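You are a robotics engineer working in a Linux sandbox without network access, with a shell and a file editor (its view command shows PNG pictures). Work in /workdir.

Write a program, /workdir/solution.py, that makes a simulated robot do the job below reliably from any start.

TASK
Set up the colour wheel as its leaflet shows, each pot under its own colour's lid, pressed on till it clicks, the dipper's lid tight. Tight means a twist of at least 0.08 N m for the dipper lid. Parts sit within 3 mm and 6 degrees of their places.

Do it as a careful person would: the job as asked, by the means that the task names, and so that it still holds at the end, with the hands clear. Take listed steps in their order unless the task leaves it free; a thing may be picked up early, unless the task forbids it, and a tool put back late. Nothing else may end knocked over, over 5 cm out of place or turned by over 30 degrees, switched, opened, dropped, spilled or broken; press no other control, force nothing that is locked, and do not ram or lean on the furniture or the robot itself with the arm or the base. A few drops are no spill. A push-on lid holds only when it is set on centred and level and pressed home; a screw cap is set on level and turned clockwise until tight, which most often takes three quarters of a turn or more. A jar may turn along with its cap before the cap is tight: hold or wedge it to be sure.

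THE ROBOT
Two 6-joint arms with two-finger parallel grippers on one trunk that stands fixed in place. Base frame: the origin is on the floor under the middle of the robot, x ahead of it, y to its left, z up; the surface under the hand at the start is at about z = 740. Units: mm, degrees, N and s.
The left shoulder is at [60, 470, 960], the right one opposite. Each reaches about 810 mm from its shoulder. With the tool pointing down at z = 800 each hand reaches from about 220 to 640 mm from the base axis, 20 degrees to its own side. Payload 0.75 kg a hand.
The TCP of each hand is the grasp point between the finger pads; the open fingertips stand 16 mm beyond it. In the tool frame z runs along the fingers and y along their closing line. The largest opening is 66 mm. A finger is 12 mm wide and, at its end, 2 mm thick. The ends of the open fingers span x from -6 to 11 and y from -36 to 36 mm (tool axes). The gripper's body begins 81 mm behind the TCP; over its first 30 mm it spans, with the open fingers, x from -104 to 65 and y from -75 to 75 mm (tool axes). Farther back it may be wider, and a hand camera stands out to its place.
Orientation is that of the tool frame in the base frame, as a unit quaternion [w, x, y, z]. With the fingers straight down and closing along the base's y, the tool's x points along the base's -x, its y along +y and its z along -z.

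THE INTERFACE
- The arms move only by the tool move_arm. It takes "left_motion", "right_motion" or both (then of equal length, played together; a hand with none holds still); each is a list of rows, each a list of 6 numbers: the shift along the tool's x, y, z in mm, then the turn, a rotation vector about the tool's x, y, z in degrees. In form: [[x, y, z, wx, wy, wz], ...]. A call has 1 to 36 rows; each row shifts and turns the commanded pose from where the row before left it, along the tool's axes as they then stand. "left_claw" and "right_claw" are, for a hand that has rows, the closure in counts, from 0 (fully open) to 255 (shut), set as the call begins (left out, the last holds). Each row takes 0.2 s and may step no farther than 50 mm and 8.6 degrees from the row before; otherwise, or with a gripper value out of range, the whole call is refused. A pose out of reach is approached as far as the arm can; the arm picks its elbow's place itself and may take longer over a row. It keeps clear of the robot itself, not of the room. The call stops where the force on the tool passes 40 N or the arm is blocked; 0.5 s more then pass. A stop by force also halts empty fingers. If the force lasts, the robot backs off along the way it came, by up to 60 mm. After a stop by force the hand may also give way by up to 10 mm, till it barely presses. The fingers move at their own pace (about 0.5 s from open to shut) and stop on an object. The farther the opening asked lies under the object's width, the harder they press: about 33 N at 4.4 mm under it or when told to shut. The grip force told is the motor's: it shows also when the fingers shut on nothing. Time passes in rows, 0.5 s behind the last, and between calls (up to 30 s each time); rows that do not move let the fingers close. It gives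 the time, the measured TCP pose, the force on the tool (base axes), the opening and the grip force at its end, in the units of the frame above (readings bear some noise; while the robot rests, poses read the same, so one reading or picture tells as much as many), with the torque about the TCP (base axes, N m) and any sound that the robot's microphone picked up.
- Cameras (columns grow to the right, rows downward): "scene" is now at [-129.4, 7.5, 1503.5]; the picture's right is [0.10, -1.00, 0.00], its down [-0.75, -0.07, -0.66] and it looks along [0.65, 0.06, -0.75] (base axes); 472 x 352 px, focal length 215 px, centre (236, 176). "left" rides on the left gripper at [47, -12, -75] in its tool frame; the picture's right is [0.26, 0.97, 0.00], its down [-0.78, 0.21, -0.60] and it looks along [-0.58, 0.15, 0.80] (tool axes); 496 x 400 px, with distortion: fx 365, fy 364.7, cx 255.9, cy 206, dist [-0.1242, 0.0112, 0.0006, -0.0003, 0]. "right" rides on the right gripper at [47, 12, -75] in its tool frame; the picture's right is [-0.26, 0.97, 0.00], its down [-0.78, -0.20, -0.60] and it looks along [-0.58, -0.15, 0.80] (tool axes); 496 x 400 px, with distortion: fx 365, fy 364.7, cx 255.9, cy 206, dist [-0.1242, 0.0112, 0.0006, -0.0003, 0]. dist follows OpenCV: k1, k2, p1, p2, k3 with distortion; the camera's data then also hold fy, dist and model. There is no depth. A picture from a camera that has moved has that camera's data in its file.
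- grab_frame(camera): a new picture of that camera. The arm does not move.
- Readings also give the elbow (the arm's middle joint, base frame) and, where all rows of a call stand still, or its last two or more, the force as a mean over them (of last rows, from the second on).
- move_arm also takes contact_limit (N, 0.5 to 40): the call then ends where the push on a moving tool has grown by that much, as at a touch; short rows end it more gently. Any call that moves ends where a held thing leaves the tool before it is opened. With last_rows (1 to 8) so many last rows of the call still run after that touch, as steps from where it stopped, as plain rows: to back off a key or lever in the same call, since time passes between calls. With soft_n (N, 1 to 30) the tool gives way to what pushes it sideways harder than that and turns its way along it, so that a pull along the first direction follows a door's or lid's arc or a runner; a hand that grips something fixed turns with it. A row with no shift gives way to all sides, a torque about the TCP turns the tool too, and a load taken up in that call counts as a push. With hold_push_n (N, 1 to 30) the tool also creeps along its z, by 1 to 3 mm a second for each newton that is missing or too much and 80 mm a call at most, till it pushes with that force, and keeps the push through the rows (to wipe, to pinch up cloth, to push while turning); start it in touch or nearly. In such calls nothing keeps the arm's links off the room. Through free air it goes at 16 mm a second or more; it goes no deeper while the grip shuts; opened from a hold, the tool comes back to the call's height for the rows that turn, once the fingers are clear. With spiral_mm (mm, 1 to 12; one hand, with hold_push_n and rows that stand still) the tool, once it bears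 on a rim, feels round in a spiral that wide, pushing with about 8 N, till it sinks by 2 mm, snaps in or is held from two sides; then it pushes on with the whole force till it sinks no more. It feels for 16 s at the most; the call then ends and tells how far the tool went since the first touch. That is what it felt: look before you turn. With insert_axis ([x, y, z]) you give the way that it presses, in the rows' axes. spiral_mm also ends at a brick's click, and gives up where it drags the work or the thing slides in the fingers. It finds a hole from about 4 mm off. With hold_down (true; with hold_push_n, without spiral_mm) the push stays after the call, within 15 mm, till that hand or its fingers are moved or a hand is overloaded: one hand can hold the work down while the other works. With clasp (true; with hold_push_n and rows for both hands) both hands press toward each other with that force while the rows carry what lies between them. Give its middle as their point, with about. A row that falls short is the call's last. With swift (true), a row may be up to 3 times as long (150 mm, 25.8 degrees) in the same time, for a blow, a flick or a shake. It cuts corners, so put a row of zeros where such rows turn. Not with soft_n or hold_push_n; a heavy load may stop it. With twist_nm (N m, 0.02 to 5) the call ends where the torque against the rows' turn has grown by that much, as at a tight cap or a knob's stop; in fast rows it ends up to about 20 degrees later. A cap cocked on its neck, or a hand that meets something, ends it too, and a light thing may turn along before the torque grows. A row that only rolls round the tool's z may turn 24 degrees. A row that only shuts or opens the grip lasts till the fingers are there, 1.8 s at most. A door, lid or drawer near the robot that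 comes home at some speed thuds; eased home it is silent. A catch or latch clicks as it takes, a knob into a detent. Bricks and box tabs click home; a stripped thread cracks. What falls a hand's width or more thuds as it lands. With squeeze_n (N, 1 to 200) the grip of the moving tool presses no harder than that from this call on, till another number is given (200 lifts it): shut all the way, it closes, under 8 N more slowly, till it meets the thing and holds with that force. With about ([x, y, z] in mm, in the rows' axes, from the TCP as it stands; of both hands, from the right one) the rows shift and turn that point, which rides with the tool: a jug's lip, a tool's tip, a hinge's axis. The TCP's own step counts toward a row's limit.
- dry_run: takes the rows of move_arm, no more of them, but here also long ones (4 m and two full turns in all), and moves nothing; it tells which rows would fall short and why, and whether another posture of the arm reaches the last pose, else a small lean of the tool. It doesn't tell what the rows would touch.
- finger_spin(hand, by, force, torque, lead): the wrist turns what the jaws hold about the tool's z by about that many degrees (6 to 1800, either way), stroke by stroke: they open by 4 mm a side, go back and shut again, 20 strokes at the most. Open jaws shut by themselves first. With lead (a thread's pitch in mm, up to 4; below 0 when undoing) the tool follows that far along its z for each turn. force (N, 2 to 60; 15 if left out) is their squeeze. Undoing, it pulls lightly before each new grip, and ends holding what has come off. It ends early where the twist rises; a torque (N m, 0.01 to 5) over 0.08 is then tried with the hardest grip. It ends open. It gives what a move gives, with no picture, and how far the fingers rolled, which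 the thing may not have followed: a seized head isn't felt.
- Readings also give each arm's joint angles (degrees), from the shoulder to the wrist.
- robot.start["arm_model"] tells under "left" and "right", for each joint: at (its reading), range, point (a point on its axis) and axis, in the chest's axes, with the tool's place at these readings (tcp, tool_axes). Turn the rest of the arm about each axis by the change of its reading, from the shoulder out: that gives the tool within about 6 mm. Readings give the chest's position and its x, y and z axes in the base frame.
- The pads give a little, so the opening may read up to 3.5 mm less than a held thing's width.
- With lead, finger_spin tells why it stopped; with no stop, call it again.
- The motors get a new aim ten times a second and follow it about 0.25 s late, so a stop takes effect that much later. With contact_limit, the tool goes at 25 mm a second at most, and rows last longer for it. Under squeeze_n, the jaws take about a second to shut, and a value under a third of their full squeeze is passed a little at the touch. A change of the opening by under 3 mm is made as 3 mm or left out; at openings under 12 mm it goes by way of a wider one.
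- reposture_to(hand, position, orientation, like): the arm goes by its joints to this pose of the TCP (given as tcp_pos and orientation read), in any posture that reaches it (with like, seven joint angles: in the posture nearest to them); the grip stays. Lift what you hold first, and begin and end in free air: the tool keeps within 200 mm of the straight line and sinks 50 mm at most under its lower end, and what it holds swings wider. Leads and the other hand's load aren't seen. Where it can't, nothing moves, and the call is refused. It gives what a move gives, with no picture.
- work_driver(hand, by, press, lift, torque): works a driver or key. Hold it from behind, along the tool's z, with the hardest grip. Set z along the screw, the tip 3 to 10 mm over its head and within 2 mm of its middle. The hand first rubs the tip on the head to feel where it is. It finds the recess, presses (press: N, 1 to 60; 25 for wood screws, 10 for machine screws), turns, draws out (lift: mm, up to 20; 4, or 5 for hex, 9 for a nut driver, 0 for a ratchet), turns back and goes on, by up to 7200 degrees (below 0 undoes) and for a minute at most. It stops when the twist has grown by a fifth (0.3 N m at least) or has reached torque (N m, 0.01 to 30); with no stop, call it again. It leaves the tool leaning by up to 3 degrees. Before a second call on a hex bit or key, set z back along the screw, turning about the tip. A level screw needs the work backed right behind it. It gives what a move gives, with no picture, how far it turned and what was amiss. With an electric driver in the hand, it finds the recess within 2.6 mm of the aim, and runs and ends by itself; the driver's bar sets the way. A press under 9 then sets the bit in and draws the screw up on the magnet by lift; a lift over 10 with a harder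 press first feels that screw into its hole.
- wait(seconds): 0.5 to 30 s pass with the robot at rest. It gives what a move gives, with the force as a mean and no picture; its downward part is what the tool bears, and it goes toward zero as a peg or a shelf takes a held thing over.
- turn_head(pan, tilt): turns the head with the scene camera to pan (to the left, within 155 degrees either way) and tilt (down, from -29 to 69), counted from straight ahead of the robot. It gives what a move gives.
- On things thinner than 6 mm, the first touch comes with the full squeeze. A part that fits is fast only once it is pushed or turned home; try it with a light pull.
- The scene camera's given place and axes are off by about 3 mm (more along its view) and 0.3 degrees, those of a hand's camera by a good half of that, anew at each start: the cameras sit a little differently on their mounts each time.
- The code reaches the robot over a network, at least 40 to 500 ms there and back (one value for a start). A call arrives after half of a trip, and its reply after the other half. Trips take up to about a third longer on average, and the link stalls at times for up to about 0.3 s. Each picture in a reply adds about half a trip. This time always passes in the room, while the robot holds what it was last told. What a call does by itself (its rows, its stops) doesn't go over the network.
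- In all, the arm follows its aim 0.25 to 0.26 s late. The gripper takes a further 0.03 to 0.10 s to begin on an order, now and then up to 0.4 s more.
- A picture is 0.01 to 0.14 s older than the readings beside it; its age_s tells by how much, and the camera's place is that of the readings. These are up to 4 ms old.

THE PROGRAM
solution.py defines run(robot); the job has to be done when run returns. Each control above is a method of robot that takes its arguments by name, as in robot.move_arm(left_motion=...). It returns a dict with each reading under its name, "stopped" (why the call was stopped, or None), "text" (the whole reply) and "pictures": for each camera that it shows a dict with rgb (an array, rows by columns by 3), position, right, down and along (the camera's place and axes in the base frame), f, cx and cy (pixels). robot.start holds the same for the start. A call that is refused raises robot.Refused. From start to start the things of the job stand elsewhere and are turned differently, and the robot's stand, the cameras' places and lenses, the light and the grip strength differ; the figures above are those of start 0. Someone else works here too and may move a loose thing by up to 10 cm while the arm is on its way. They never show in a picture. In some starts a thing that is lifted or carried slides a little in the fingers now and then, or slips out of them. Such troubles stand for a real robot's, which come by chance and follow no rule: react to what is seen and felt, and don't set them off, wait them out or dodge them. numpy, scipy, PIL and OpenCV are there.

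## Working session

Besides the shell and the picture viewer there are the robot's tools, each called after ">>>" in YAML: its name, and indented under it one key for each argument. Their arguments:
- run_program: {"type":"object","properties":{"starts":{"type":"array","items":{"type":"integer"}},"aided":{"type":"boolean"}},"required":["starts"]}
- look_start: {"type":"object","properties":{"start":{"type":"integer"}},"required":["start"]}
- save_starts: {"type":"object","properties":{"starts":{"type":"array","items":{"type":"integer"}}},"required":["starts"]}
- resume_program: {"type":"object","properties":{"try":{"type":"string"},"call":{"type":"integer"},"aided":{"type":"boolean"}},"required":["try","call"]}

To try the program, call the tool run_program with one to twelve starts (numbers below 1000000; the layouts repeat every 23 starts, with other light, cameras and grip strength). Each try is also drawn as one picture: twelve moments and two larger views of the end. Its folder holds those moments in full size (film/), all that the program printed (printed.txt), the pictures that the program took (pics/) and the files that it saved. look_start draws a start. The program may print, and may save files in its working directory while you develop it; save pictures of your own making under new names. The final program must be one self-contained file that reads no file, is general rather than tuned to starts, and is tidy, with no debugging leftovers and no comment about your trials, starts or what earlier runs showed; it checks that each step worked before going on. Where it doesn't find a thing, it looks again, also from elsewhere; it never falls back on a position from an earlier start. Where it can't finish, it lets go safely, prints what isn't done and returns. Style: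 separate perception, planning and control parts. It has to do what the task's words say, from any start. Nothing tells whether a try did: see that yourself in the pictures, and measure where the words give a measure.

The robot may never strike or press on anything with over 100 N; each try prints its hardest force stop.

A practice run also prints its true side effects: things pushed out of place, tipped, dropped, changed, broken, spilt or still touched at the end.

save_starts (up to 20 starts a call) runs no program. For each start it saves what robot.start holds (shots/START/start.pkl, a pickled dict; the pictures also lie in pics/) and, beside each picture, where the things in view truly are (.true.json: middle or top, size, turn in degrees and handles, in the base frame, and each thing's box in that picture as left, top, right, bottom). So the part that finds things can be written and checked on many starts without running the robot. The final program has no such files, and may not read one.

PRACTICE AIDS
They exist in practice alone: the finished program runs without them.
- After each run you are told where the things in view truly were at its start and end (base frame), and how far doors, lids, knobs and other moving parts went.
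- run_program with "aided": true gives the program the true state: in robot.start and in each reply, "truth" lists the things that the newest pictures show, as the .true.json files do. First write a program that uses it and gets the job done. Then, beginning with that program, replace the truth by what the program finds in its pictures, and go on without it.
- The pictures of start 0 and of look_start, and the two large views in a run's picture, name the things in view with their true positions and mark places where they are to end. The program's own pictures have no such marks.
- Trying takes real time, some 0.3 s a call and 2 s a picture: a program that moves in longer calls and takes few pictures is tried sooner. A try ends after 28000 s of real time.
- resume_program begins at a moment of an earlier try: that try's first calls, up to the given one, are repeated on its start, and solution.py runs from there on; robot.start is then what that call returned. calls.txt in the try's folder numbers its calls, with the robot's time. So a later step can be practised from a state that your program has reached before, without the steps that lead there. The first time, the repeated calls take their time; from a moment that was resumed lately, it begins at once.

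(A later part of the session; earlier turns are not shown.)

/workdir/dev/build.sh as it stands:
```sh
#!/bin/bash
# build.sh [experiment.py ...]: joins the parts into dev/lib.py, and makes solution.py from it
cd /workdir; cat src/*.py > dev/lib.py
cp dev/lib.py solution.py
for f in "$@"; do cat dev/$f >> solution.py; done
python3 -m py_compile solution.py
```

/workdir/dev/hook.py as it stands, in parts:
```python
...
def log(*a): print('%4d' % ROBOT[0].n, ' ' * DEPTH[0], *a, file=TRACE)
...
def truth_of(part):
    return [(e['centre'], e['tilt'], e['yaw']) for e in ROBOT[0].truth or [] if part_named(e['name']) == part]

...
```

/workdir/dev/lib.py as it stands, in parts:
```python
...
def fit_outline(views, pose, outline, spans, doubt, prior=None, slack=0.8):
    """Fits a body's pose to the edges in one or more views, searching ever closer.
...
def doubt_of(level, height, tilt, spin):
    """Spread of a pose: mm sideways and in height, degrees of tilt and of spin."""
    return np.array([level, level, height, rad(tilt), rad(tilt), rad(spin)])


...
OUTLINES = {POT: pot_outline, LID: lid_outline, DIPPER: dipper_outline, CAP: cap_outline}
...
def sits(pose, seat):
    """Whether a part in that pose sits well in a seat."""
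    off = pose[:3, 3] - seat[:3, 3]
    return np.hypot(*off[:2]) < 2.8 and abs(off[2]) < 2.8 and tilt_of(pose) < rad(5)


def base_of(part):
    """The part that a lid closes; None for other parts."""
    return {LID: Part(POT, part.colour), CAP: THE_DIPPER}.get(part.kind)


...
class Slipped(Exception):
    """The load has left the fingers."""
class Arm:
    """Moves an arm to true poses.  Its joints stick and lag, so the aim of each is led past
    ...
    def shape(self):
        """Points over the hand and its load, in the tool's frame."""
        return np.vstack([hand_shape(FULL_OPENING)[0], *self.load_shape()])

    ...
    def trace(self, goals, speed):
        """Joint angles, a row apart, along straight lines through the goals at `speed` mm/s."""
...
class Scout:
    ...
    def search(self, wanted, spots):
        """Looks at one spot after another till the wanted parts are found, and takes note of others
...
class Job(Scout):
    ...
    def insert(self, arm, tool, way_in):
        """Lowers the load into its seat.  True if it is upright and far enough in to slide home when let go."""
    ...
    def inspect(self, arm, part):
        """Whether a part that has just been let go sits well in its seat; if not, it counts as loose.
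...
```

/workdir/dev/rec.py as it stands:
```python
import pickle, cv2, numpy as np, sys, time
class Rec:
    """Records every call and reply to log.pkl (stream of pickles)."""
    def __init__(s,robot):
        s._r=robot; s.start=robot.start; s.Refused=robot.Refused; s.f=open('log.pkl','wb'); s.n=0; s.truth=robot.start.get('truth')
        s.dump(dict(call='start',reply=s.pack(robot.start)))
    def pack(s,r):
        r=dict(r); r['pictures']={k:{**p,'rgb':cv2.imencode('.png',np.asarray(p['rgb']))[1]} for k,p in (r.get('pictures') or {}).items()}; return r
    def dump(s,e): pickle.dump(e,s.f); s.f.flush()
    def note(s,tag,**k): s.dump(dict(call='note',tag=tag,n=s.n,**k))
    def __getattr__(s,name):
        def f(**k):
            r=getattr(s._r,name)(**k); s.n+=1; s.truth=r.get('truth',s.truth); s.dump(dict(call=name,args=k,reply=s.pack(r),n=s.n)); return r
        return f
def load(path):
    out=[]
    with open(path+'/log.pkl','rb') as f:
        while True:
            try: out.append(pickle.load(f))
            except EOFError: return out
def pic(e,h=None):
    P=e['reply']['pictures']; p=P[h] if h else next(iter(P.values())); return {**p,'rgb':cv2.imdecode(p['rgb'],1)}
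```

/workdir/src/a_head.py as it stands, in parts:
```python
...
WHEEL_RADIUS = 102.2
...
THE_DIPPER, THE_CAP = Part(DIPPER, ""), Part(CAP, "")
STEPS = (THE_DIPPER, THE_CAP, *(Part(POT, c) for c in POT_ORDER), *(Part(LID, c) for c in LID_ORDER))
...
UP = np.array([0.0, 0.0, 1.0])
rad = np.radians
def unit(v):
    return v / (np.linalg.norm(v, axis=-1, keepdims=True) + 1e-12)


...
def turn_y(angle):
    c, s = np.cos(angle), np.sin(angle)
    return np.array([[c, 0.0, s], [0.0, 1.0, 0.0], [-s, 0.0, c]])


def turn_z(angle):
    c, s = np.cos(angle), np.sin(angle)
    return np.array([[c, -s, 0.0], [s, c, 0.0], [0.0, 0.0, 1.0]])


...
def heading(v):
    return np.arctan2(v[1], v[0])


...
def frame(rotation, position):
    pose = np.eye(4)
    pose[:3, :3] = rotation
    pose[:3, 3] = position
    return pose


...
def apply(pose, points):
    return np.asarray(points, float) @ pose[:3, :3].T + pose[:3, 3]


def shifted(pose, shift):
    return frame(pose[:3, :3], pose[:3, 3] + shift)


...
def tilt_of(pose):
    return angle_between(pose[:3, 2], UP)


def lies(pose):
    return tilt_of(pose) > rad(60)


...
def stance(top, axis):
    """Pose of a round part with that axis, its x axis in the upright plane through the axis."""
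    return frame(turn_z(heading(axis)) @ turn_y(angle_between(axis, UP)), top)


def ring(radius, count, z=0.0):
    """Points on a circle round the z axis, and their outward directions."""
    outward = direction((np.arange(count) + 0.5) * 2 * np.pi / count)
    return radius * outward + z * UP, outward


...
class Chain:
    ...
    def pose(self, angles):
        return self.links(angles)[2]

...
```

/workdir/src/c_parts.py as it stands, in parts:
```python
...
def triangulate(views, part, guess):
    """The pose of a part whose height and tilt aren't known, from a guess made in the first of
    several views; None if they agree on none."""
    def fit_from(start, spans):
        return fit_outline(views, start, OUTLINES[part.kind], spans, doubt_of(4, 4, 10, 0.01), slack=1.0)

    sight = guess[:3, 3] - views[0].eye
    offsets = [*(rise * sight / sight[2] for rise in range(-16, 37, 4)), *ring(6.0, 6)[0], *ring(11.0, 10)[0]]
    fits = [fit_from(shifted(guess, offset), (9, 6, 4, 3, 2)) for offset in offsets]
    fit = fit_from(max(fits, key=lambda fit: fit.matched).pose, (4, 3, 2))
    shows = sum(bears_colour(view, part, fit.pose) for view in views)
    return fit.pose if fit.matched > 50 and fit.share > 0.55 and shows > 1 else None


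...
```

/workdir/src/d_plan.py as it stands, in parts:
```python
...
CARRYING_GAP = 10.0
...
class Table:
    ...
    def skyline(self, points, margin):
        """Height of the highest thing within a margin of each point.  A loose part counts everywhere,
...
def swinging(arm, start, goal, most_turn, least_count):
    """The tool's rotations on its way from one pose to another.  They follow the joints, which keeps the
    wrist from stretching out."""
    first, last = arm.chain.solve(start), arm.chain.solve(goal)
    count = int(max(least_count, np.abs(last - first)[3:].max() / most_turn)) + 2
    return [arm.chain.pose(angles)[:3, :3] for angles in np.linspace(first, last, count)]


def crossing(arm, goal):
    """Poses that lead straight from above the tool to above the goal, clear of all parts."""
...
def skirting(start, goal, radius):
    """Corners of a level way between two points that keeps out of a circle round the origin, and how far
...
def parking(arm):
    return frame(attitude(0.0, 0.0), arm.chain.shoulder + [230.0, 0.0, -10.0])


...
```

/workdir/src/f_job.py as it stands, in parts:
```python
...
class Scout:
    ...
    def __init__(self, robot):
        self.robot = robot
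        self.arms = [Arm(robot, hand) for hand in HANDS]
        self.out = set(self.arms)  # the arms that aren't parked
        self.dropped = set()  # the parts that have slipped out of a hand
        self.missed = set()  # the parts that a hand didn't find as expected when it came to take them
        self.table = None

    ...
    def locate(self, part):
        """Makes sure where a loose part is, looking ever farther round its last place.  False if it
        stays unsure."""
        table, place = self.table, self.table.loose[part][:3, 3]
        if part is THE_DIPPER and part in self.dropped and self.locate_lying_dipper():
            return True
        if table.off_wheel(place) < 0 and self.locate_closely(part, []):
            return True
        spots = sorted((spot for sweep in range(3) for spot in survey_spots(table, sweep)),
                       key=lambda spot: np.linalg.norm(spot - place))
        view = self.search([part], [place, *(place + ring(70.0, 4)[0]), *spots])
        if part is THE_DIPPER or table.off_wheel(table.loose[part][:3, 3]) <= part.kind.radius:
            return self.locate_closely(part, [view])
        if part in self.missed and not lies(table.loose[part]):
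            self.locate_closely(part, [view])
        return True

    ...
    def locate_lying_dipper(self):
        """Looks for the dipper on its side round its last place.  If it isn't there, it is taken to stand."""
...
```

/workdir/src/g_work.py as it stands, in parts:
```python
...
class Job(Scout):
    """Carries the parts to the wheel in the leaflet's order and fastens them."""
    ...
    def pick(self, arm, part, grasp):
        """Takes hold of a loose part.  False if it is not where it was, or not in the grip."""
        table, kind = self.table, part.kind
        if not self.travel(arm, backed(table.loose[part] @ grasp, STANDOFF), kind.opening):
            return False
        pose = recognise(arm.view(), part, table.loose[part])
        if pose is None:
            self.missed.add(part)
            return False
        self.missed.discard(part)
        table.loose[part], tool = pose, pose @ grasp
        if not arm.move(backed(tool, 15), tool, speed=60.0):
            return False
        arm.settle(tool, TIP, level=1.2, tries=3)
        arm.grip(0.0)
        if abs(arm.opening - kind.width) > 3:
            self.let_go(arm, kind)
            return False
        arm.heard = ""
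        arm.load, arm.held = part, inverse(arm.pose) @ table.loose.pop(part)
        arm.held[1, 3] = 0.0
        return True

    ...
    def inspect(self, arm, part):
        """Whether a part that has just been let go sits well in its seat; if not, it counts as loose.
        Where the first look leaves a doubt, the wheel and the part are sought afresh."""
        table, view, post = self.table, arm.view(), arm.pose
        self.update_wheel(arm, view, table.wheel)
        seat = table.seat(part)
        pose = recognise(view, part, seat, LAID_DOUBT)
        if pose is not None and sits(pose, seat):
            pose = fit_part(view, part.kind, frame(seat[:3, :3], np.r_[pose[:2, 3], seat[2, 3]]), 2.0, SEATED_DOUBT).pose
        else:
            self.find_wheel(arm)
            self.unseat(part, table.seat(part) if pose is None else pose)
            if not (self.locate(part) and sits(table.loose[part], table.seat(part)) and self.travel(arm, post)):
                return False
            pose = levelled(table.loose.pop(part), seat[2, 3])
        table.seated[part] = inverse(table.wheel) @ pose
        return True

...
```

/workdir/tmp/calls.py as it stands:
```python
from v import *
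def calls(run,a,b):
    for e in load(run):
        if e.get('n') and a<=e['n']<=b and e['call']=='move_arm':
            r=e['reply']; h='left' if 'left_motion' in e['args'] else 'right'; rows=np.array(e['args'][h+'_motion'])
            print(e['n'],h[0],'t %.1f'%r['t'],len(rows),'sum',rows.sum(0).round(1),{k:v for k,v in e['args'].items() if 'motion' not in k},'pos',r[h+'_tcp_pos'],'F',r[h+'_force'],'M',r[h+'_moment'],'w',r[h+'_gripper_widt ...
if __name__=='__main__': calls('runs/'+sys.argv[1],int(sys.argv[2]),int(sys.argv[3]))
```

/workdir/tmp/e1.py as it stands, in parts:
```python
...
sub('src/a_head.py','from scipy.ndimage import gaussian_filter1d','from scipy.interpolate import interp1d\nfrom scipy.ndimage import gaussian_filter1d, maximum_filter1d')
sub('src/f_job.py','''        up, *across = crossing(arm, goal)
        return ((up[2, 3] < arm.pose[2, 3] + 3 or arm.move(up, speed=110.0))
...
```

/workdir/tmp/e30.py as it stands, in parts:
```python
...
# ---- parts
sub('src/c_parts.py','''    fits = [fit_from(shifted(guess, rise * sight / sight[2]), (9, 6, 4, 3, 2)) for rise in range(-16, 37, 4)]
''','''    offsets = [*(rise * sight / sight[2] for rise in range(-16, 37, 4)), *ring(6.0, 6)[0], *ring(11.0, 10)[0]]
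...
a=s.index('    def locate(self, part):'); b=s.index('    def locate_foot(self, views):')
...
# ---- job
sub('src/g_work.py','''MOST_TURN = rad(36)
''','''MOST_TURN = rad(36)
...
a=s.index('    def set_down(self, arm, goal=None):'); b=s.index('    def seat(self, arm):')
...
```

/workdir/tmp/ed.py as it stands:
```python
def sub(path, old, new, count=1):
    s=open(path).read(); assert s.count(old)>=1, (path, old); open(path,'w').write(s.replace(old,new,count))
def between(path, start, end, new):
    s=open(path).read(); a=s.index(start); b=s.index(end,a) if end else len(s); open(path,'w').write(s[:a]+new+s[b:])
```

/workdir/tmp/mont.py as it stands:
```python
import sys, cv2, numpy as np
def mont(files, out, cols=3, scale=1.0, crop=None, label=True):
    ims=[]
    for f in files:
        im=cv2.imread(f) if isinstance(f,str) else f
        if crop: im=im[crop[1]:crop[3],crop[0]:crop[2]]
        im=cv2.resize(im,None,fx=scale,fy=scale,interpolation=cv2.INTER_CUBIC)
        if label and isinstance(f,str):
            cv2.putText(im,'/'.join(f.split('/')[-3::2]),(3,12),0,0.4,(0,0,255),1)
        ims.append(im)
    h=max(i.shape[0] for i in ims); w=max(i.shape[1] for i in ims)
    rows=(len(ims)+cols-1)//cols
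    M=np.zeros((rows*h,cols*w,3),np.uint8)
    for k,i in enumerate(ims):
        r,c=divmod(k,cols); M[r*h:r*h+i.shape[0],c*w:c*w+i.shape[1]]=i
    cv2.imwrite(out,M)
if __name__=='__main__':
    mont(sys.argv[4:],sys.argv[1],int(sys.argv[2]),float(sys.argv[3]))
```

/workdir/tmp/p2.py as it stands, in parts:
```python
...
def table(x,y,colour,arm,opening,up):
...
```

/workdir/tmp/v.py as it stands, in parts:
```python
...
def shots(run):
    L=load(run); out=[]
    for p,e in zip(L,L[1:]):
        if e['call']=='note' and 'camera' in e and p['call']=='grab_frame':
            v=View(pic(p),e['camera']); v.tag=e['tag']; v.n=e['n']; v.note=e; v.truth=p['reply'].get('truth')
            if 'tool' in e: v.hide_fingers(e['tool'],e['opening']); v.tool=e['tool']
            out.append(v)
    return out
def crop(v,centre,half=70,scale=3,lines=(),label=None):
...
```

View /workdir/tmp/a.png

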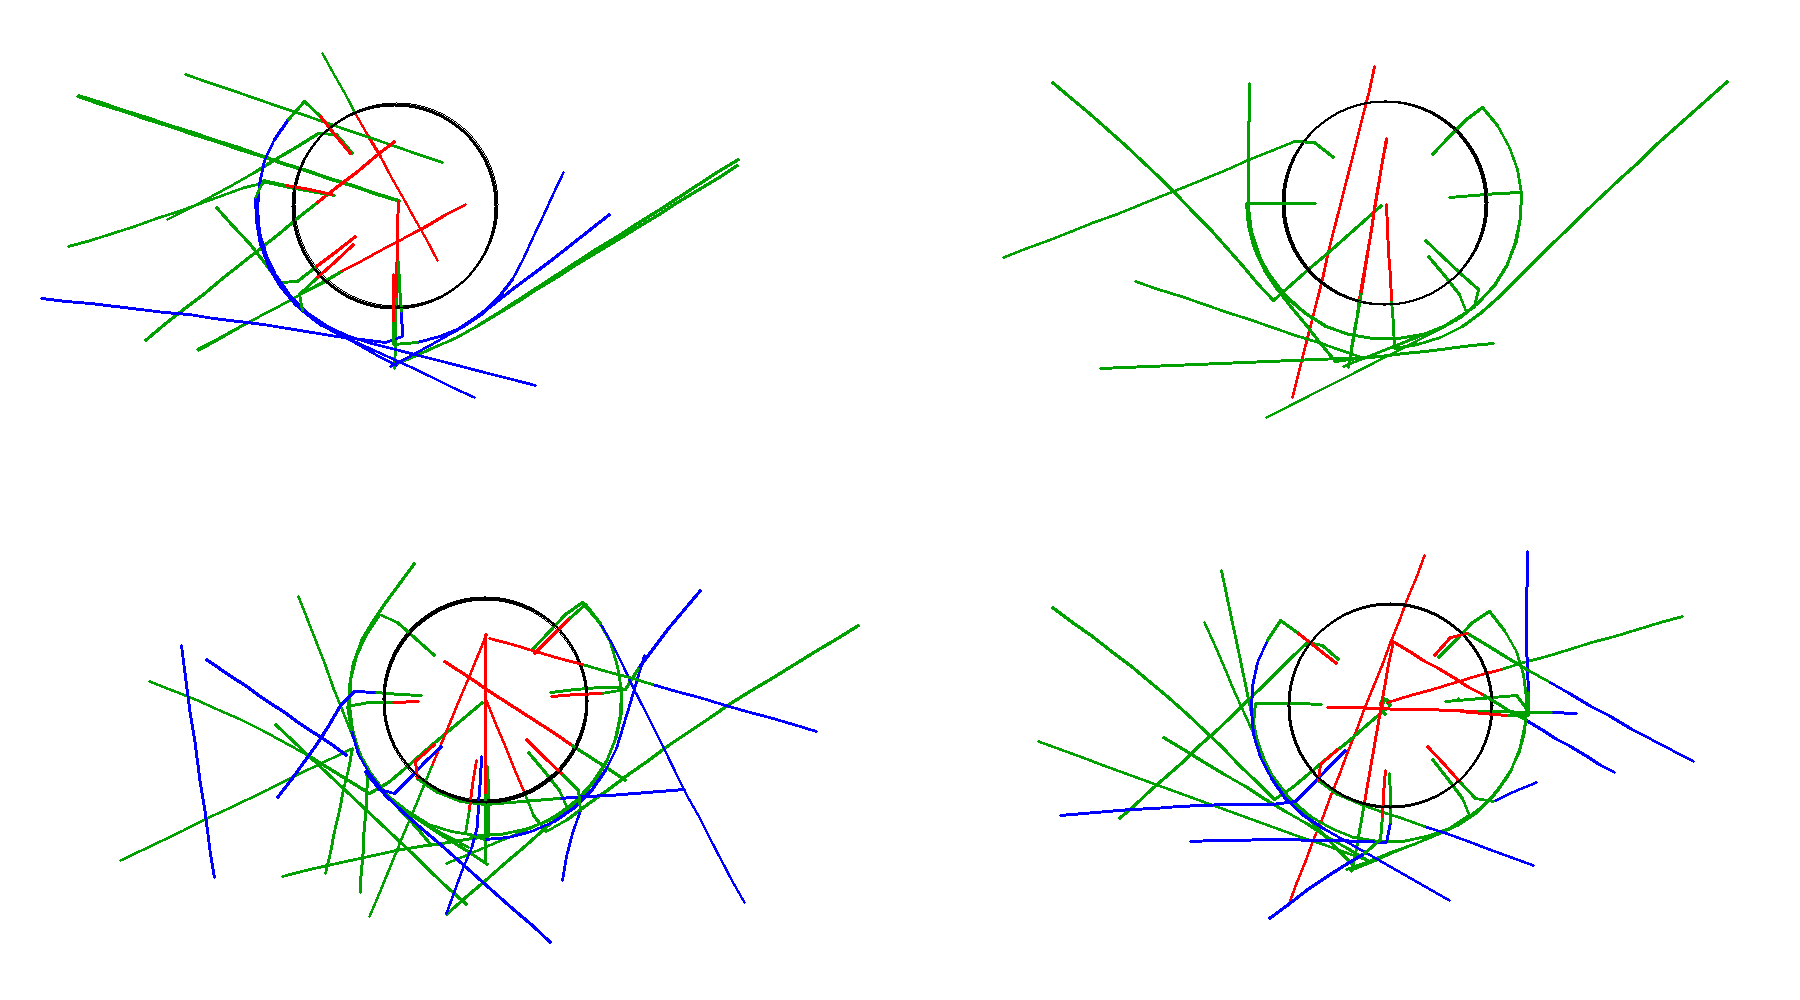

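```bash
cd /workdir; cat > tmp/e3.py <<'E'
from ed import *
between('src/d_plan.py','def skirting(start, goal, radius):','def parking(arm):','''def skirting(start, gate, goal, radius):
    """A level way that leads round a circle about the origin to a gate and from there straight to the
    goal: a cost, which is highest inside the circle, the way's corners, and how far along it they lie."""
    band = np.linspace(start, gate, 16)
    for _ in range(100):
        band[1:-1] = (band[:-2] + band[2:]) / 2
        band = unit(band) * np.maximum(np.linalg.norm(band, axis=1, keepdims=True), radius)
    corners = np.vstack([start, band, goal])
    lengths = np.r_[0.0, np.linalg.norm(np.diff(corners, axis=0), axis=1).cumsum()]
    return lengths[-1] + 4 * (lengths[-1] - lengths[-2]), corners, lengths


def carrying(arm, table, goal):
    """A crossing with a load.  It keeps low and, as far as the arm reaches, beside the wheel, so that a
    part that slips has a short fall onto flat ground."""
    centre, level = table.wheel[:2, 3], min(arm.pose[2, 3], goal[2, 3])
    start, end = arm.pose[:2, 3] - centre, goal[:2, 3] - centre
    radius = min(WHEEL_RADIUS + arm.load.kind.radius + 20, np.linalg.norm([start, end], axis=1).max())
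    ways = [skirting(start, gate, end, radius) for gate in (end, start, *ring(radius, 16)[0][:, :2])]
    for _, corners, lengths in sorted(ways, key=lambda way: way[0]):
        rotations = swinging(arm, arm.pose, goal, 0.15, lengths[-1] / 25)
        xs, ys = (np.interp(np.linspace(0, lengths[-1], len(rotations)), lengths, values) for values in (centre + corners).T)
        tools = [frame(rotation, [x, y, level]) for rotation, x, y in zip(rotations, xs, ys)]
        shapes = [apply(tool, arm.shape()) for tool in tools]
        lifts = np.array([(table.skyline(points, 12.0) + CARRYING_GAP - points[:, 2]).max() for points in shapes])
        tools = [shifted(tool, max(0.0, lift) * UP) for tool, lift in zip(tools, maximum_filter1d(lifts, 3))]
        if all(map(arm.reaches, tools)):
            return tools
    return crossing(arm, goal)


''')
E
python3 tmp/e3.py && dev/build.sh hook.py;  python3 tmp/r4.py 033_start40 | cut -c1-130; python3 tmp/r4.py 033_start39 033_start57 033_start32 033_start40; python3 -c "
import cv2; a=cv2.imread('tmp/a.png'); cv2.imwrite('tmp/a.png',cv2.resize(a,None,fx=.6,fy=.6,interpolation=cv2.INTER_AREA))"
```

```text
purple lid 23 0.08 [813 812 812 812 812 812 812 812 812 812 812 812 812 812 812 812 812 812 812 812 812 813 813]
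dipper 15 0.04 [796 796 796 796 796 796 796 796 796 796 796 796 796 796 796]
dipper 6 0.03 [796 797 797 797 797 797]
dipper 5 0.03 [796 797 797 796 796]
dipper 6 0.03 [796 796 796 796 796 796]
dipper 4 0.03 [796 796 796 797]
dipper lid 14 0.03 [796 796 796 796 796 796 796 796 796 810 816 816 816 816]
pink pot 22 0.04 [796 796 796 796 796 796 796 796 796 796 796 796 796 796 796 796 796 796 796 796 803 803]
red pot 16 0.04 [796 796 796 796 796 796 796 796 796 796 796 796 796 796 796 796]
red pot 14 0.04 [796 796 796 796 796 796 796 796 796 796 796 796 796 796]
red pot 3 0.03 [797 800 802]
orange pot 13 0.03 [796 796 796 796 796 796 796 796 796 796 796 796 796]
orange pot 18 0.04 [796 796 796 796 796 796 796 796 796 796 796 796 796 796 796 796 804 804]
yellow pot 11 0.03 [796 796 796 796 796 796 796 796 796 796 796]
yellow pot 21 0.12 [796 796 796 796 796 796 796 796 796 796 796 796 796 796 796 796 796 796 801 801 801]
green pot 15 0.04 [796 796 796 796 796 796 796 796 796 796 796 796 796 802 803]
teal pot 5 0.03 [796 796 796 796 796]
blue pot 13 0.03 [784 784 784 784 784 784 784 784 784 784 784 784 784]
purple pot 12 0.03 [772 772 772 772 772 772 772 772 779 782 802 802]
green lid 19 0.04 [772 772 772 772 773 773 773 772 772 772 772 772 777 777 777 799 801 820 820]
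teal lid 20 0.08 [772 772 772 772 772 772 773 775 778 778 778 778 778 787 787 787 799 801 805 805]
blue lid 14 0.04 [772 772 772 772 772 772 772 772 775 775 797 801 819 820]
purple lid 9 0.03 [772 772 772 772 777 799 801 817 817]
pink lid 6 0.03 [772 779 801 801 804 804]
red lid 10 0.03 [772 772 772 773 777 787 799 801 815 815]
orange lid 14 0.04 [772 772 772 772 772 772 772 772 774 775 798 801 820 820]
yellow lid 16 0.10 [763 763 762 762 762 762 762 770 773 799 806 806 807 807 807 807]
```

View /workdir/tmp/a.png

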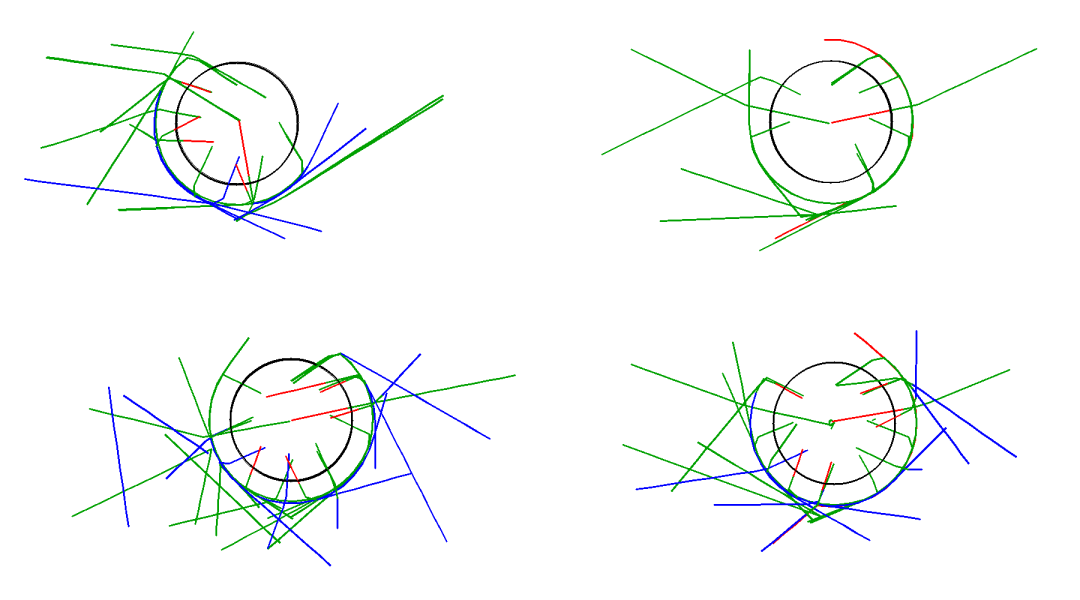

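```bash
cd /workdir; awk '$1>=88 && $1<=215' runs/033_start40/trace.txt | grep -v "settle\|let_go" | cut -c1-175 | head -90
```

```text
  89   < recognise purple lid [671.3 -71.1 762. ]<0.0@-36 = [667.3 -71.2 762.2]<0.1@-133
  92   < pick R purple lid [-6.4 -3.7  9.4]<135.0@30 = True
  92   > set_down R [299.2  80.1 750. ]<0.0@0
  96    < recognise purple lid [312.   66.6 794.7]<0.9@165 = [312.4  66.  794.8]<0.8@161
  96    < hover R [303.6  74.8 761. ]<135.6@130 = 
  98    < lower R [303.2  75.4 760.9]<135.6@130 = 2.12
 101   < set_down = None
 101  < carry = None
 101  > install dipper
 101   > carry dipper
 105    < recognise dipper [613.2 296.6 801.5]<0.0@55 = [614.  296.8 801.5]<0.0@44
 111    < recognise dipper [614.  296.8 801.5]<0.0@44 = [613.  296.6 801.5]<0.1@45
 111    < recognise dipper [614.  296.8 801.5]<0.0@44 = [613.5 297.4 801.5]<0.1@44
 111    < recognise dipper [614.  296.8 801.5]<0.0@44 = [613.1 297.4 801.4]<0.1@29
 111    < orient_dipper  = 0.57
 111    < locate_foot  = True
 111    < locate_closely dipper = True
 111    < locate dipper = True
 111    plan dipper [613.1 297.4 801.4]<0.1@29 Move(3.6 L lean 27 goal None)
 113    < recognise dipper [613.1 297.4 801.4]<0.1@29 = [613.  297.1 801.1]<0.1@53
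 115    < pick L dipper [-1.1  0.4 -2.6]<153.0@-20 = True
 115    > seat L
 119     < recognise dipper [513.6 -35.4 851.7]<0.9@-132 = [513.7 -35.2 852.5]<0.6@-88
 119     < hover L [513.  -38.7 806.5]<153.2@-50 = 
 119     wheel True [ 0.8 -0.7  0.9] -0.1
 119     < check_seat L = True
 127     < lower L [513.1 -38.9 806.5]<152.7@-49 11.00 = 9.77
 127     < insert L [513.7 -39.5 806.5]<152.7@-49 11.00 = True
 130    < seat = True
 130   < carry = L
 131   wheel True [-0.5  0.  -1.1] 0.1
 131   < recognise dipper [514.2 -40.4 806.4]<0.1@84 [3.  3.  3.  0.1 0.1 0. ] = [517.5 -39.4 806.7]<0.8@77
 133   wheel True [0.1 0.6 0.5] 0.0
 133   < find_wheel L = [514.3 -39.8 769.3]<0.0@-78
 141   < triangulate dipper [517.5 -39.4 806.7]<0.8@77 = None
 141   < locate_closely dipper = False
 143   < recognise dipper [505.9 -33.6 818.5]<0.0@12 = [507.  -35.5 818.5]<0.0@21
 149   < triangulate dipper [507.  -35.5 818.5]<0.0@21 = [510.9 -33.2 809.5]<6.3@155
 149   < recognise dipper [510.9 -33.2 809.5]<6.3@155 = [514.9 -34.9 808.9]<5.6@152
 149   < recognise dipper [510.9 -33.2 809.5]<6.3@155 = [507.5 -33.  810.2]<8.2@152
 149   < recognise dipper [510.9 -33.2 809.5]<6.3@155 = [510.7 -33.4 809.1]<8.3@160
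 149   < locate_foot  = False
 149   < locate_closely dipper = False
 149   < locate dipper = False
 149   < inspect L dipper = False
 149   > carry dipper
 155    < triangulate dipper [510.9 -33.2 809.5]<6.3@155 = None
 155    < locate_closely dipper = False
 157    < recognise dipper [503.4 -35.  818.5]<0.0@173 = [505.7 -36.4 818.5]<0.0@112
 163    < triangulate dipper [505.7 -36.4 818.5]<0.0@112 = [510.2 -33.7 809. ]<3.9@-169
 163    < recognise dipper [510.2 -33.7 809. ]<3.9@-169 = [515.6 -35.2 809. ]<3.9@-169
 163    < recognise dipper [510.2 -33.7 809. ]<3.9@-169 = [509.3 -32.7 809. ]<3.9@-169
 163    < recognise dipper [510.2 -33.7 809. ]<3.9@-169 = [511.5 -33.1 809. ]<3.9@-169
 163    < locate_foot  = False
 163    < locate_closely dipper = False
 163    < locate dipper = False
 163   < carry = None
 163   > carry dipper
 169    < triangulate dipper [510.2 -33.7 809. ]<3.9@-169 = None
 169    < locate_closely dipper = False
 171    < recognise dipper [504.9 -34.1 818.5]<0.0@59 = [506.  -35.1 818.5]<0.0@141
 177    < triangulate dipper [506.  -35.1 818.5]<0.0@141 = None
 177    < locate_closely dipper = False
 177    < locate dipper = False
 177   < carry = None
 177   > carry dipper
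 183    < triangulate dipper [506.  -35.1 818.5]<0.0@141 = [510.8 -34.9 811.5]<2.8@141
 183    < recognise dipper [510.8 -34.9 811.5]<2.8@141 = [512.6 -34.5 811.4]<2.8@141
 183    < recognise dipper [510.8 -34.9 811.5]<2.8@141 = [506.8 -34.5 811.5]<2.8@142
 183    < recognise dipper [510.8 -34.9 811.5]<2.8@141 = [509.5 -35.3 811.5]<2.8@141
 183    < locate_foot  = False
 183    < locate_closely dipper = False
 185    < recognise dipper [510.8 -34.9 811.5]<2.8@141 = [508.8 -31.3 811.4]<2.8@141
 191    < triangulate dipper [508.8 -31.3 811.4]<2.8@141 = [508.3 -31.2 811.2]<19.5@121
 191    < recognise dipper [508.3 -31.2 811.2]<19.5@121 = [513.4 -35.7 810.5]<19.4@120
 191    < recognise dipper [508.3 -31.2 811.2]<19.5@121 = [510.4 -34.6 811.1]<19.4@119
 191    < recognise dipper [508.3 -31.2 811.2]<19.5@121 = [510.1 -34.6 811. ]<19.7@121
 191    < orient_dipper  = 0.27
 191    < locate_foot  = True
 191    < locate_closely dipper = True
 191    < locate dipper = True
 191    plan dipper [510.1 -34.6 811. ]<19.7@121 Move(0.6 R lean 22 goal None)
 193    < recognise dipper [510.1 -34.6 811. ]<19.7@121 = [511.1 -33.8 810.1]<18.1@124
 198    < pick R dipper [-0.2 -0.2 -2.7]<158.0@50 = True
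 198    > seat R
 202     < recognise dipper [515.7 -39.6 852.7]<0.4@-117 = None
 202     < hover R [514.  -40.  806.2]<158.5@21 = 
 202     wheel True [ 0.  -0.4 -0.8] -0.1
 202     < check_seat R = True
 212     < lower R [513.4 -41.  805.4]<158.6@21 11.00 = 5.39
```

```bash
cd /workdir; cat > tmp/r5.py <<'E'
from v import *
run=sys.argv[1]; ns=[int(a) for a in sys.argv[5:]]; c=[float(a) for a in sys.argv[2:5]]
V=[v for v in shots('runs/'+run) if v.n in ns]
ims=[crop(v,c,90,2,label=str(v.n)) for v in V]
while len(ims)%4: ims.append(ims[0]*0)
cv2.imwrite('tmp/a.png',np.vstack([np.hstack(ims[i:i+4]) for i in range(0,len(ims),4)]))
E
python3 tmp/r5.py 033_start40 514 -40 790 119 131 133 137 139 141 193 202; python3 tmp/calls.py 033_start40 120 130 | cut -c1-200; grep -h "lower . .* 11.00\|insert . .*11.00" runs/0{25,29,33}*/trace.txt | grep "lower" | awk '$0~/80[4-9]\.[0-9]\]|80[4-9]\. \]/ {print $NF}' | tr '\n' ' '
```

```text
120 l t 209.8 6 sum [10.5 -7.4 28.3  0.  -0.5  0.6] {} pos [511.3, -34.2, 817.0] F [-3.9, 3.9, 0.2] M [0.03, 0.07, 0.04] w 44.2 25.8  
121 l t 210.8 1 sum [-13.    0.1 -15.2  -0.3  -1.8   0. ] {} pos [513.0, -36.8, 822.1] F [0.2, 1.7, -1.6] M [0.04, 0.06, -0.05] w 44.2 26.2  
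122 l t 211.8 1 sum [12.5  3.2 13.5 -0.2  2.1 -0.2] {} pos [511.6, -35.9, 818.8] F [-2.9, 3.2, 1.0] M [0.05, -0.03, 0.01] w 44.2 25.9  
123 l t 212.9 2 sum [-6.4  3.5 -7.4  0.4 -1.8 -0.4] {} pos [512.9, -35.6, 813.5] F [6.3, -8.3, 0.5] M [0.14, 0.02, 0.04] w 44.2 26.3  
124 l t 214.0 1 sum [-1.2 -6.8 -1.3 -0.1  0.3  0.7] {} pos [513.0, -36.0, 818.0] F [0.8, -0.5, -1.3] M [0.05, 0.09, 0.03] w 44.2 26.0  
125 l t 215.0 1 sum [ 9.8 -0.  12.5  0.1  1.6 -0.2] {} pos [512.0, -34.9, 813.8] F [-3.7, 2.7, 0.9] M [0.07, 0.08, 0.02] w 44.2 26.1  
126 l t 215.9 1 sum [-6.6  0.  -6.5 -0.  -0.9  0.2] {} pos [514.5, -37.4, 817.3] F [3.6, -2.6, 0.1] M [0.06, 0.06, -0.03] w 44.2 25.9  
127 l t 217.5 4 sum [ 2.5  6.9  3.5  0.  -1.  -1. ] {} pos [514.6, -37.4, 814.0] F [5.7, -6.9, 3.9] M [0.03, 0.15, -0.04] w 44.2 26.3  
128 l t 219.1 3 sum [ 0.9 -2.5  3.9  0.1  0.2  0.2] {} pos [514.8, -37.5, 814.0] F [-3.1, 4.0, 1.6] M [-0.1, -0.01, 0.0] w 44.2 26.8  
129 l t 221.7 4 sum [0. 0. 0. 0. 0. 0.] {'squeeze_n': 200.0, 'left_claw': 37} pos [515.2, -37.3, 813.9] F [2.7, -1.9, -1.1] M [0.04, 0.09, 0.0] w 56.0 0.0  
130 l t 223.7 6 sum [-12.9   3.3 -60.6  -0.2  -1.    0.1] {} pos [504.0, -23.1, 857.0] F [6.4, -6.7, -1.7] M [-0.07, -0.02, 0.06] w 56.0 0.0  
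-0.28 8.45 0.53 7.62 9.89 7.65 9.10 8.07 7.80 10.07 6.99 10.72 1.08 2.28 5.90 -0.34 8.82 8.71 1.17 0.91 2.18 2.68 6.35 -0.06 -1.36 2.93 2.26 9.32 7.66 9.77 5.39 7.10 9.37 8.47 -0.34 1.64 6.59 
```

View /workdir/tmp/a.png

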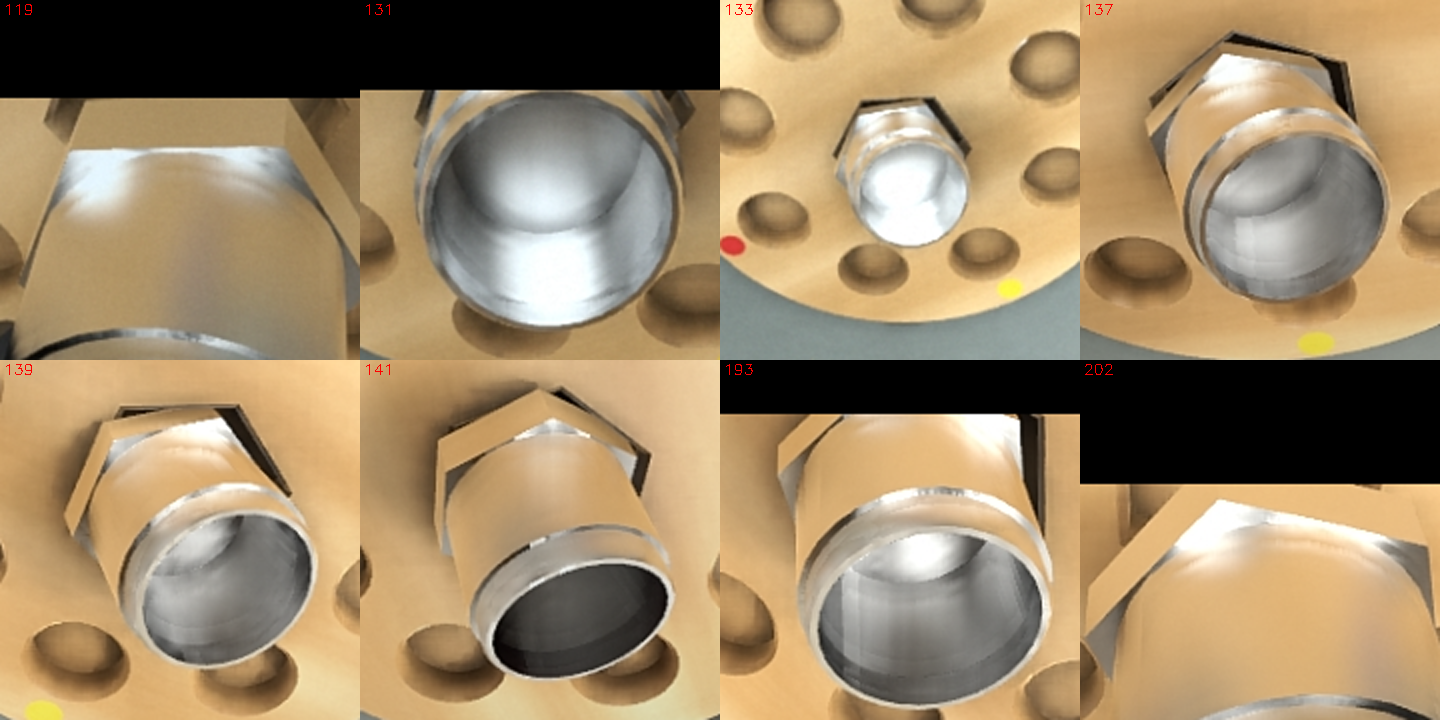

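```bash
cd /workdir; cat > tmp/r6.py <<'E'
import re,sys,glob
for f in sorted(sum([glob.glob('runs/%s*/trace.txt'%a) for a in sys.argv[1:]],[])):
    t=open(f).read(); 
    if '> install dipper\n' not in t: continue
    t=t.split('> install dipper\n')[1].split('> install')[0]; out=[]
    for l in t.split('\n'):
        if m:=re.search(r'< lower (.) .*<(\d+)\..* (1\d\.\d+|\d\.\d+) = (.*)',l): out.append('%s%d low %s'%(m[1],180-int(m[2]),m[4]))
        elif m:=re.search(r'wiggled = (.*)',l): out.append('wig '+m[1])
        elif m:=re.search(r'< insert.* = False',l): out.append('INS-NO')
        elif m:=re.search(r'recognise dipper \[(.*?)\].*\[3\. .*= (?:\[(.*?)\]<([\d.]+))?',l):
            import numpy as np
            out.append('see %s %s'%((np.array(m[2].split(),float)-np.array(m[1].split(),float)).round(1),m[3]) if m[2] else 'see None')
        elif 'find_wheel' in l: out.append('FW')
        elif m:=re.search(r'< inspect.* = (.*)',l): out.append(m[1])
    print(f[5:-10],' | '.join(out))
E
python3 tmp/r6.py 025 029 033
```

```text
025_start1 L22 low -0.28 | see [-0.2  0.7 -0.2] 0.6 | True
025_start11 L29 low 8.45 | see [-0.2  0.1 -0.4] 0.2 | True
025_start12 R8 low 0.53 | see [-0.8 -0.2 -0.3] 0.4 | True
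025_start14 L17 low 7.62 | see [-0.3  0.2 -0.5] 0.7 | True
025_start15 L23 low 9.89 | see [-0.3  0.4 -0.5] 0.8 | True
025_start16 L23 low 7.65 | see [-0.2  0.  -0.6] 0.4 | True
025_start17 L28 low 9.10 | see [-0.4  0.1 -0.3] 0.3 | True
025_start21 L16 low 8.07 | see [-0.3 -0.1 -0.3] 0.4 | True
025_start3 L27 low 7.80 | see [-0.4  0.1  0. ] 0.4 | True
025_start4 L27 low 10.07 | see [-0.4  0.1 -0.2] 0.4 | True
025_start5 L22 low 6.99 | see [ 0.1 -0.1 -0.7] 0.7 | True
025_start9 L28 low 10.72 | see [-0.3  0.3 -0.5] 0.5 | True
029_start0 L16 low 1.08 | see [-0.2  0.4 -0.7] 1.1 | True
029_start10 R7 low 2.28 | see [-0.1 -0.2 -0.1] 0.1 | True
029_start11 L28 low 5.90 | see [-0.3  0.4 -0.1] 0.5 | True
029_start13 R16 low -0.34 | see [-0.1  0.  -0.3] 0.6 | True
029_start18 L28 low 8.82 | see [-2.4  1.2  1.7] 2.0 | True
029_start19 
029_start2 L17 low 8.71 | see [-0.5  0.2 -0.2] 0.5 | True
029_start20 R7 low 1.17 | see [-0.5 -0.2 -0.2] 0.2 | True
029_start22 R8 low 0.91 | see [-0.5 -0.1 -0.5] 0.5 | True
029_start6 R8 low 2.18 | see [-0.7 -0.3 -0.3] 0.2 | True
029_start7 R16 low 2.68 | see [-0.4 -0.4 -0.4] 0.6 | True
029_start8 R17 low 6.35 | see [ 0.1 -0.1 -1.1] 1.2 | True
033_start27 L27 low -0.06 | see [-0.2  0.2 -0.2] 0.4 | True
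033_start31 R16 low 6.98 | see [-0.1  0.  -0.4] 0.4 | True
033_start32 L28 low -1.36 | see [-2.3  1.7  1.6] 1.0 | FW | True
033_start35 R8 low 2.93 | see [-0.6  0.  -0.5] 0.5 | True
033_start37 L18 low 2.26 | see [-0.2  0.4 -0.7] 1.0 | True
033_start38 L23 low 9.32 | see [ 0.2 -0.2 -1. ] 0.9 | True
033_start39 L17 low 7.66 | see [ 0.   0.5 -0.3] 0.6 | True
033_start40 L28 low 9.77 | see [3.3 1.  0.3] 0.8 | FW | False | R22 low 5.39 | see [6.9 2.6 0.5] 1.5 | FW | False | R22 low 7.10 | see [-0.2 -0.4 -0.4] 0.5 | True
033_start42 L27 low 9.99 | wig 10.15 | INS-NO | L28 low 9.37 | see None | FW | False | R23 low 8.47 | see [-0.4 -0.6  0. ] 0.5 | True
033_start43 R8 low -0.34 | see [-0.4  0.1 -0.6] 0.3 | True
033_start44 L17 low 1.64 | see [-0.3  0.4 -0.6] 0.7 | True
033_start57 L27 low 6.59 | see [-2.6  1.3  2.1] 1.9 | FW | True
```

```bash
cd /workdir; cat > tmp/r7.py <<'E'
from v import *
import re,time
def tri(views, part, guess):
    def fit_from(start, spans):
        return fit_outline(views, start, OUTLINES[part.kind], spans, doubt_of(4, 4, 10, 0.01), slack=1.0)
    def best(starts): return max((fit_from(start, (9, 6, 4, 3, 2)) for start in starts), key=lambda fit: fit.matched)
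    sight = guess[:3, 3] - views[0].eye
    offsets = [*(rise * sight / sight[2] for rise in range(-16, 37, 4)), *ring(6.0, 6)[0], *ring(11.0, 10)[0]]
    a = best(shifted(guess, offset) for offset in offsets); pose=a.pose
    a=fit_from(pose,(4,3,2))
    pose = best([pose, *(stance(pose[:3, 3] + rise * UP, UP + lean) for lean in ring(0.3, 8)[0] for rise in (0,))]).pose
    fit = fit_from(pose, (4, 3, 2))
    return a,fit
for run in sys.argv[1:]:
    V={v.n:v for v in shots('runs/'+run)}
    for l in open('runs/%s/trace.txt'%run):
        m=re.match(r'\s*(\d+)\s+< triangulate (.*?) \[(.*?)\]<([\d.]+)@(-?\d+)',l)
        if not m: continue
        n=int(m[1]); part=[p for p in STEPS if str(p)==m[2]][0]; g=stance(np.array(m[3].split(),float),turn_z(rad(float(m[5])))@turn_y(rad(float(m[4])))@UP)
        views=[V[k] for k in sorted(V) if n-7<k<=n and V[k].tag in('look_round','look_down')]
        t=time.time(); r=tri(views,part,g)
        print(run,n,part,len(views),*['| %s %.0f@%.0f %d %.2f'%(f.pose[:3,3].round(1),np.degrees(tilt_of(f.pose)),np.degrees(heading(f.pose[:3,2])),f.matched,f.share) for f in r],'%.1fs'%(time.time()-t))
E
python3 tmp/r7.py 033_start40 033_start42 033_start32 033_start57
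```

```text
033_start40 141 dipper 3 | [511.6 -31.2 806.7] 5@145 132 0.49 | [508.1 -31.3 811.7] 19@121 228 0.84 1.3s
033_start40 149 dipper 4 | [510.9 -33.2 809.5] 7@154 212 0.59 | [508.3 -31.  811.3] 19@122 284 0.79 1.8s
033_start40 155 dipper 4 | [510.9 -33.2 809.7] 7@146 195 0.54 | [508.3 -31.1 811.5] 19@122 300 0.83 1.8s
033_start40 163 dipper 4 | [510.3 -33.7 809. ] 3@-169 211 0.59 | [507.7 -32.1 812.1] 17@126 256 0.71 2.0s
033_start40 169 dipper 4 | [508.8 -35.8 811.4] 7@173 199 0.55 | [508.7 -35.8 811. ] 10@171 199 0.55 1.9s
033_start40 177 dipper 4 | [508.4 -32.8 812.6] 11@121 208 0.58 | [508.  -31.3 812. ] 19@121 278 0.77 1.8s
033_start40 183 dipper 4 | [506.8 -39.3 816.3] 6@139 167 0.46 | [508.3 -37.3 813.8] 4@131 177 0.49 1.8s
033_start40 191 dipper 4 | [508.2 -31.2 811.2] 20@120 273 0.76 | [508.3 -31.2 811.2] 20@120 273 0.76 1.7s
033_start40 224 dipper 3 | [514.6 -41.6 809. ] 2@-27 137 0.51 | [514.4 -41.8 809.1] 2@-25 142 0.53 1.4s
033_start40 232 dipper 4 | [514.6 -40.4 817.7] 3@13 280 0.78 | [514.6 -40.4 817.7] 3@14 284 0.79 1.8s
033_start40 238 dipper 4 | [514.7 -40.3 817.5] 3@18 288 0.80 | [514.7 -40.3 817.5] 3@18 288 0.80 1.8s
033_start40 426 red pot 3 | [ 520.2 -108.7  793.2] 14@-11 112 0.78 | [ 520.2 -108.7  793.2] 14@-11 112 0.78 1.1s
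033_start40 432 red pot 4 | [ 520.  -109.2  793. ] 15@-10 192 1.00 | [ 520.  -109.2  793. ] 15@-10 192 1.00 1.4s
033_start42 161 dipper 3 | [532.8 -33.7 807.7] 9@-10 134 0.50 | [532.8 -33.7 807.7] 9@-11 130 0.48 1.4s
033_start42 169 dipper 4 | [537.1 -34.1 817.9] 1@-22 262 0.73 | [537.1 -34.1 817.9] 1@-22 261 0.72 1.8s
033_start42 175 dipper 4 | [537.1 -33.7 817.5] 1@-33 217 0.60 | [537.1 -33.7 817.5] 1@-43 229 0.64 1.8s
033_start42 322 pink pot 3 | [483.2 -75.7 793. ] 14@-34 130 0.90 | [483.2 -75.7 793. ] 14@-34 130 0.90 1.1s
033_start42 328 pink pot 4 | [483.  -76.  793.5] 15@-36 180 0.94 | [483.  -76.  793.5] 15@-36 180 0.94 1.4s
033_start32 118 dipper 3 | [520.3 -35.5 805.8] 0@-10 199 0.74 | [520.3 -35.5 805.8] 0@-10 199 0.74 1.4s
033_start32 501 green pot 4 | [351.  -46.6 773.7] 1@34 157 0.82 | [351.  -46.6 773.7] 1@33 157 0.82 1.4s
033_start57 140 dipper 3 | [516.7 -35.4 806.1] 0@-137 201 0.74 | [516.7 -35.3 806.1] 0@-153 206 0.76 1.4s
033_start57 244 pink pot 4 | [573.1 124.6 787.4] 0@164 157 0.82 | [573.1 124.6 787.4] 0@163 157 0.82 1.5s
```

```bash
cd /workdir; cat > tmp/e4.py <<'E'
from ed import *
between('src/c_parts.py','''    sight = guess[:3, 3] - views[0].eye
''','''    shows = sum(''','''    def best_from(starts):
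        return max((fit_from(start, (9, 6, 4, 3, 2)) for start in starts), key=lambda fit: fit.matched).pose

    sight = guess[:3, 3] - views[0].eye
    offsets = [*(rise * sight / sight[2] for rise in range(-16, 37, 4)), *ring(6.0, 6)[0], *ring(11.0, 10)[0]]
    pose = best_from(shifted(guess, offset) for offset in offsets)
    for _ in range(2):
        pose = best_from([pose, *(stance(pose[:3, 3], UP + lean) for lean in ring(0.3, 8)[0])])
    fit = fit_from(pose, (4, 3, 2))
''')
sub('src/c_parts.py','fit.matched > 50 and fit.share > 0.55 and shows > 1','fit.matched > 50 and fit.share > 0.6 and shows > 1')
sub('src/g_work.py','''        Where the first look leaves a doubt, the wheel and the part are sought afresh."""''','''        Where the first look leaves a doubt, as it does with the shiny dipper, the wheel and the part
        are sought afresh."""''')
sub('src/g_work.py','if pose is not None and sits(pose, seat):','if pose is not None and sits(pose, seat) and part is not THE_DIPPER:')
sub('src/g_work.py','''        arm.heard = ""
        arm.load,''','''        self.dropped.discard(part)
        arm.heard = ""
        arm.load,''')
sub('src/f_job.py','if part is THE_DIPPER and part in self.dropped and self.locate_lying_dipper():','if part is THE_DIPPER and (part in self.dropped or lies(table.loose[part])) and self.locate_lying_dipper():')
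sub('src/f_job.py','# the parts that have slipped out of a hand','# the parts that have slipped out of a hand and not been taken up since')
E
python3 tmp/e4.py; cat > dev/x_drop.py <<'E'

import random
DROP = [None]
_send = Arm.send
def _dropping_send(self, commands, rest=0, opening=None, **options):
    if self.load and DROP[0] is not None and len(commands) > 3:
        if DROP[0] >= len(commands): DROP[0] -= len(commands)
        else:
            k = DROP[0]; DROP[0] = None
            load, self.load = self.load, None
            if k: _send(self, commands[:k])
            at = self.pose[:3, 3]
            _send(self, commands[k:k + 3], opening=load.kind.opening + 6)
            log('note DROP', str(load), at, *truth_of(load))
            self.load = load
            raise Slipped()
    return _send(self, commands, rest, opening, **options)
Arm.send = _dropping_send
_install = Job.install
def _trying_install(self, part):
    DROP[0] = random.randrange(6, 26) if random.random() < 0.7 else None
    if base_of(part) and base_of(part) not in self.done: return
    try: _install(self, part)
    except Stuck as e:
        print('stuck', part, e); log('note STUCK', e, *truth_of(part))
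        if part is THE_DIPPER: raise
Job.install = _trying_install
E
dev/build.sh hook.py x_drop.py; cat tmp/sum.py
```

```text
import sys,re
def summ(run,parts=None):
    cur=None; out=[]
    for l in open('runs/%s/trace.txt'%run):
        n=l[:5].strip(); s=l[5:].strip()
        if s.startswith('> install'): out.append('\n%s %s:'%(n,s[10:]))
        elif s.startswith('plan'):
            m=re.search(r'Move\((\S+) (\S+) lean (\S+) goal (\S+)',s); out.append('P(%s,%s,%s%s)'%(m[1],m[2],m[3],'' if m[4].startswith('None') else ',via'))
        elif s.startswith('< lower'): out.append('low %s'%s.split('= ')[1])
        elif s.startswith('< wiggle'): out.append('WIG %s'%s.split('= ')[1])
        elif s.startswith('< settle') and 0: out.append(s.split('= ')[1])
        elif s.startswith('< stroke'): out.append('s'+s.split('= ')[1][0])
        elif s.startswith('!!'): out.append('!'+' '.join(s.split()[2:5])[:30].replace('None ','').split('[')[0])
        elif re.match(r'< (pick|insert|inspect|check_seat|press|screw|seat|locate|review)',s) and s.endswith('False'): out.append(s.split()[1].upper()+'-NO')
        elif re.match(r'[<>] (find_wheel|make_room|drag_wheel|turn_over|review)',s) and not (s[0]=='<' and 'find_wheel' not in s): out.append(s.split()[1].upper())
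        elif s.startswith('< triangulate'): out.append('TRI'+('-NO' if '= None' in s else ''))
        elif s.startswith('SLIP') or s.startswith('note'): out.append(s)
        elif 'Traceback' in l: out.append('CRASH')
    text=' '.join(out).replace('!stopped in row ','').replace('!snap','')
    if BRIEF: text='\n'.join(l for l in text.split('\n') if re.search('NO|SLIP|CRASH|TRI|DRAG|TURN|ROOM|note|!|.FIND',l) or l.count('low')>1+l.count('via'))
    print(run,text)
BRIEF=sys.argv[1]=='-b'
for r in sys.argv[1+BRIEF:]: summ(r.replace('runs/',''))
```

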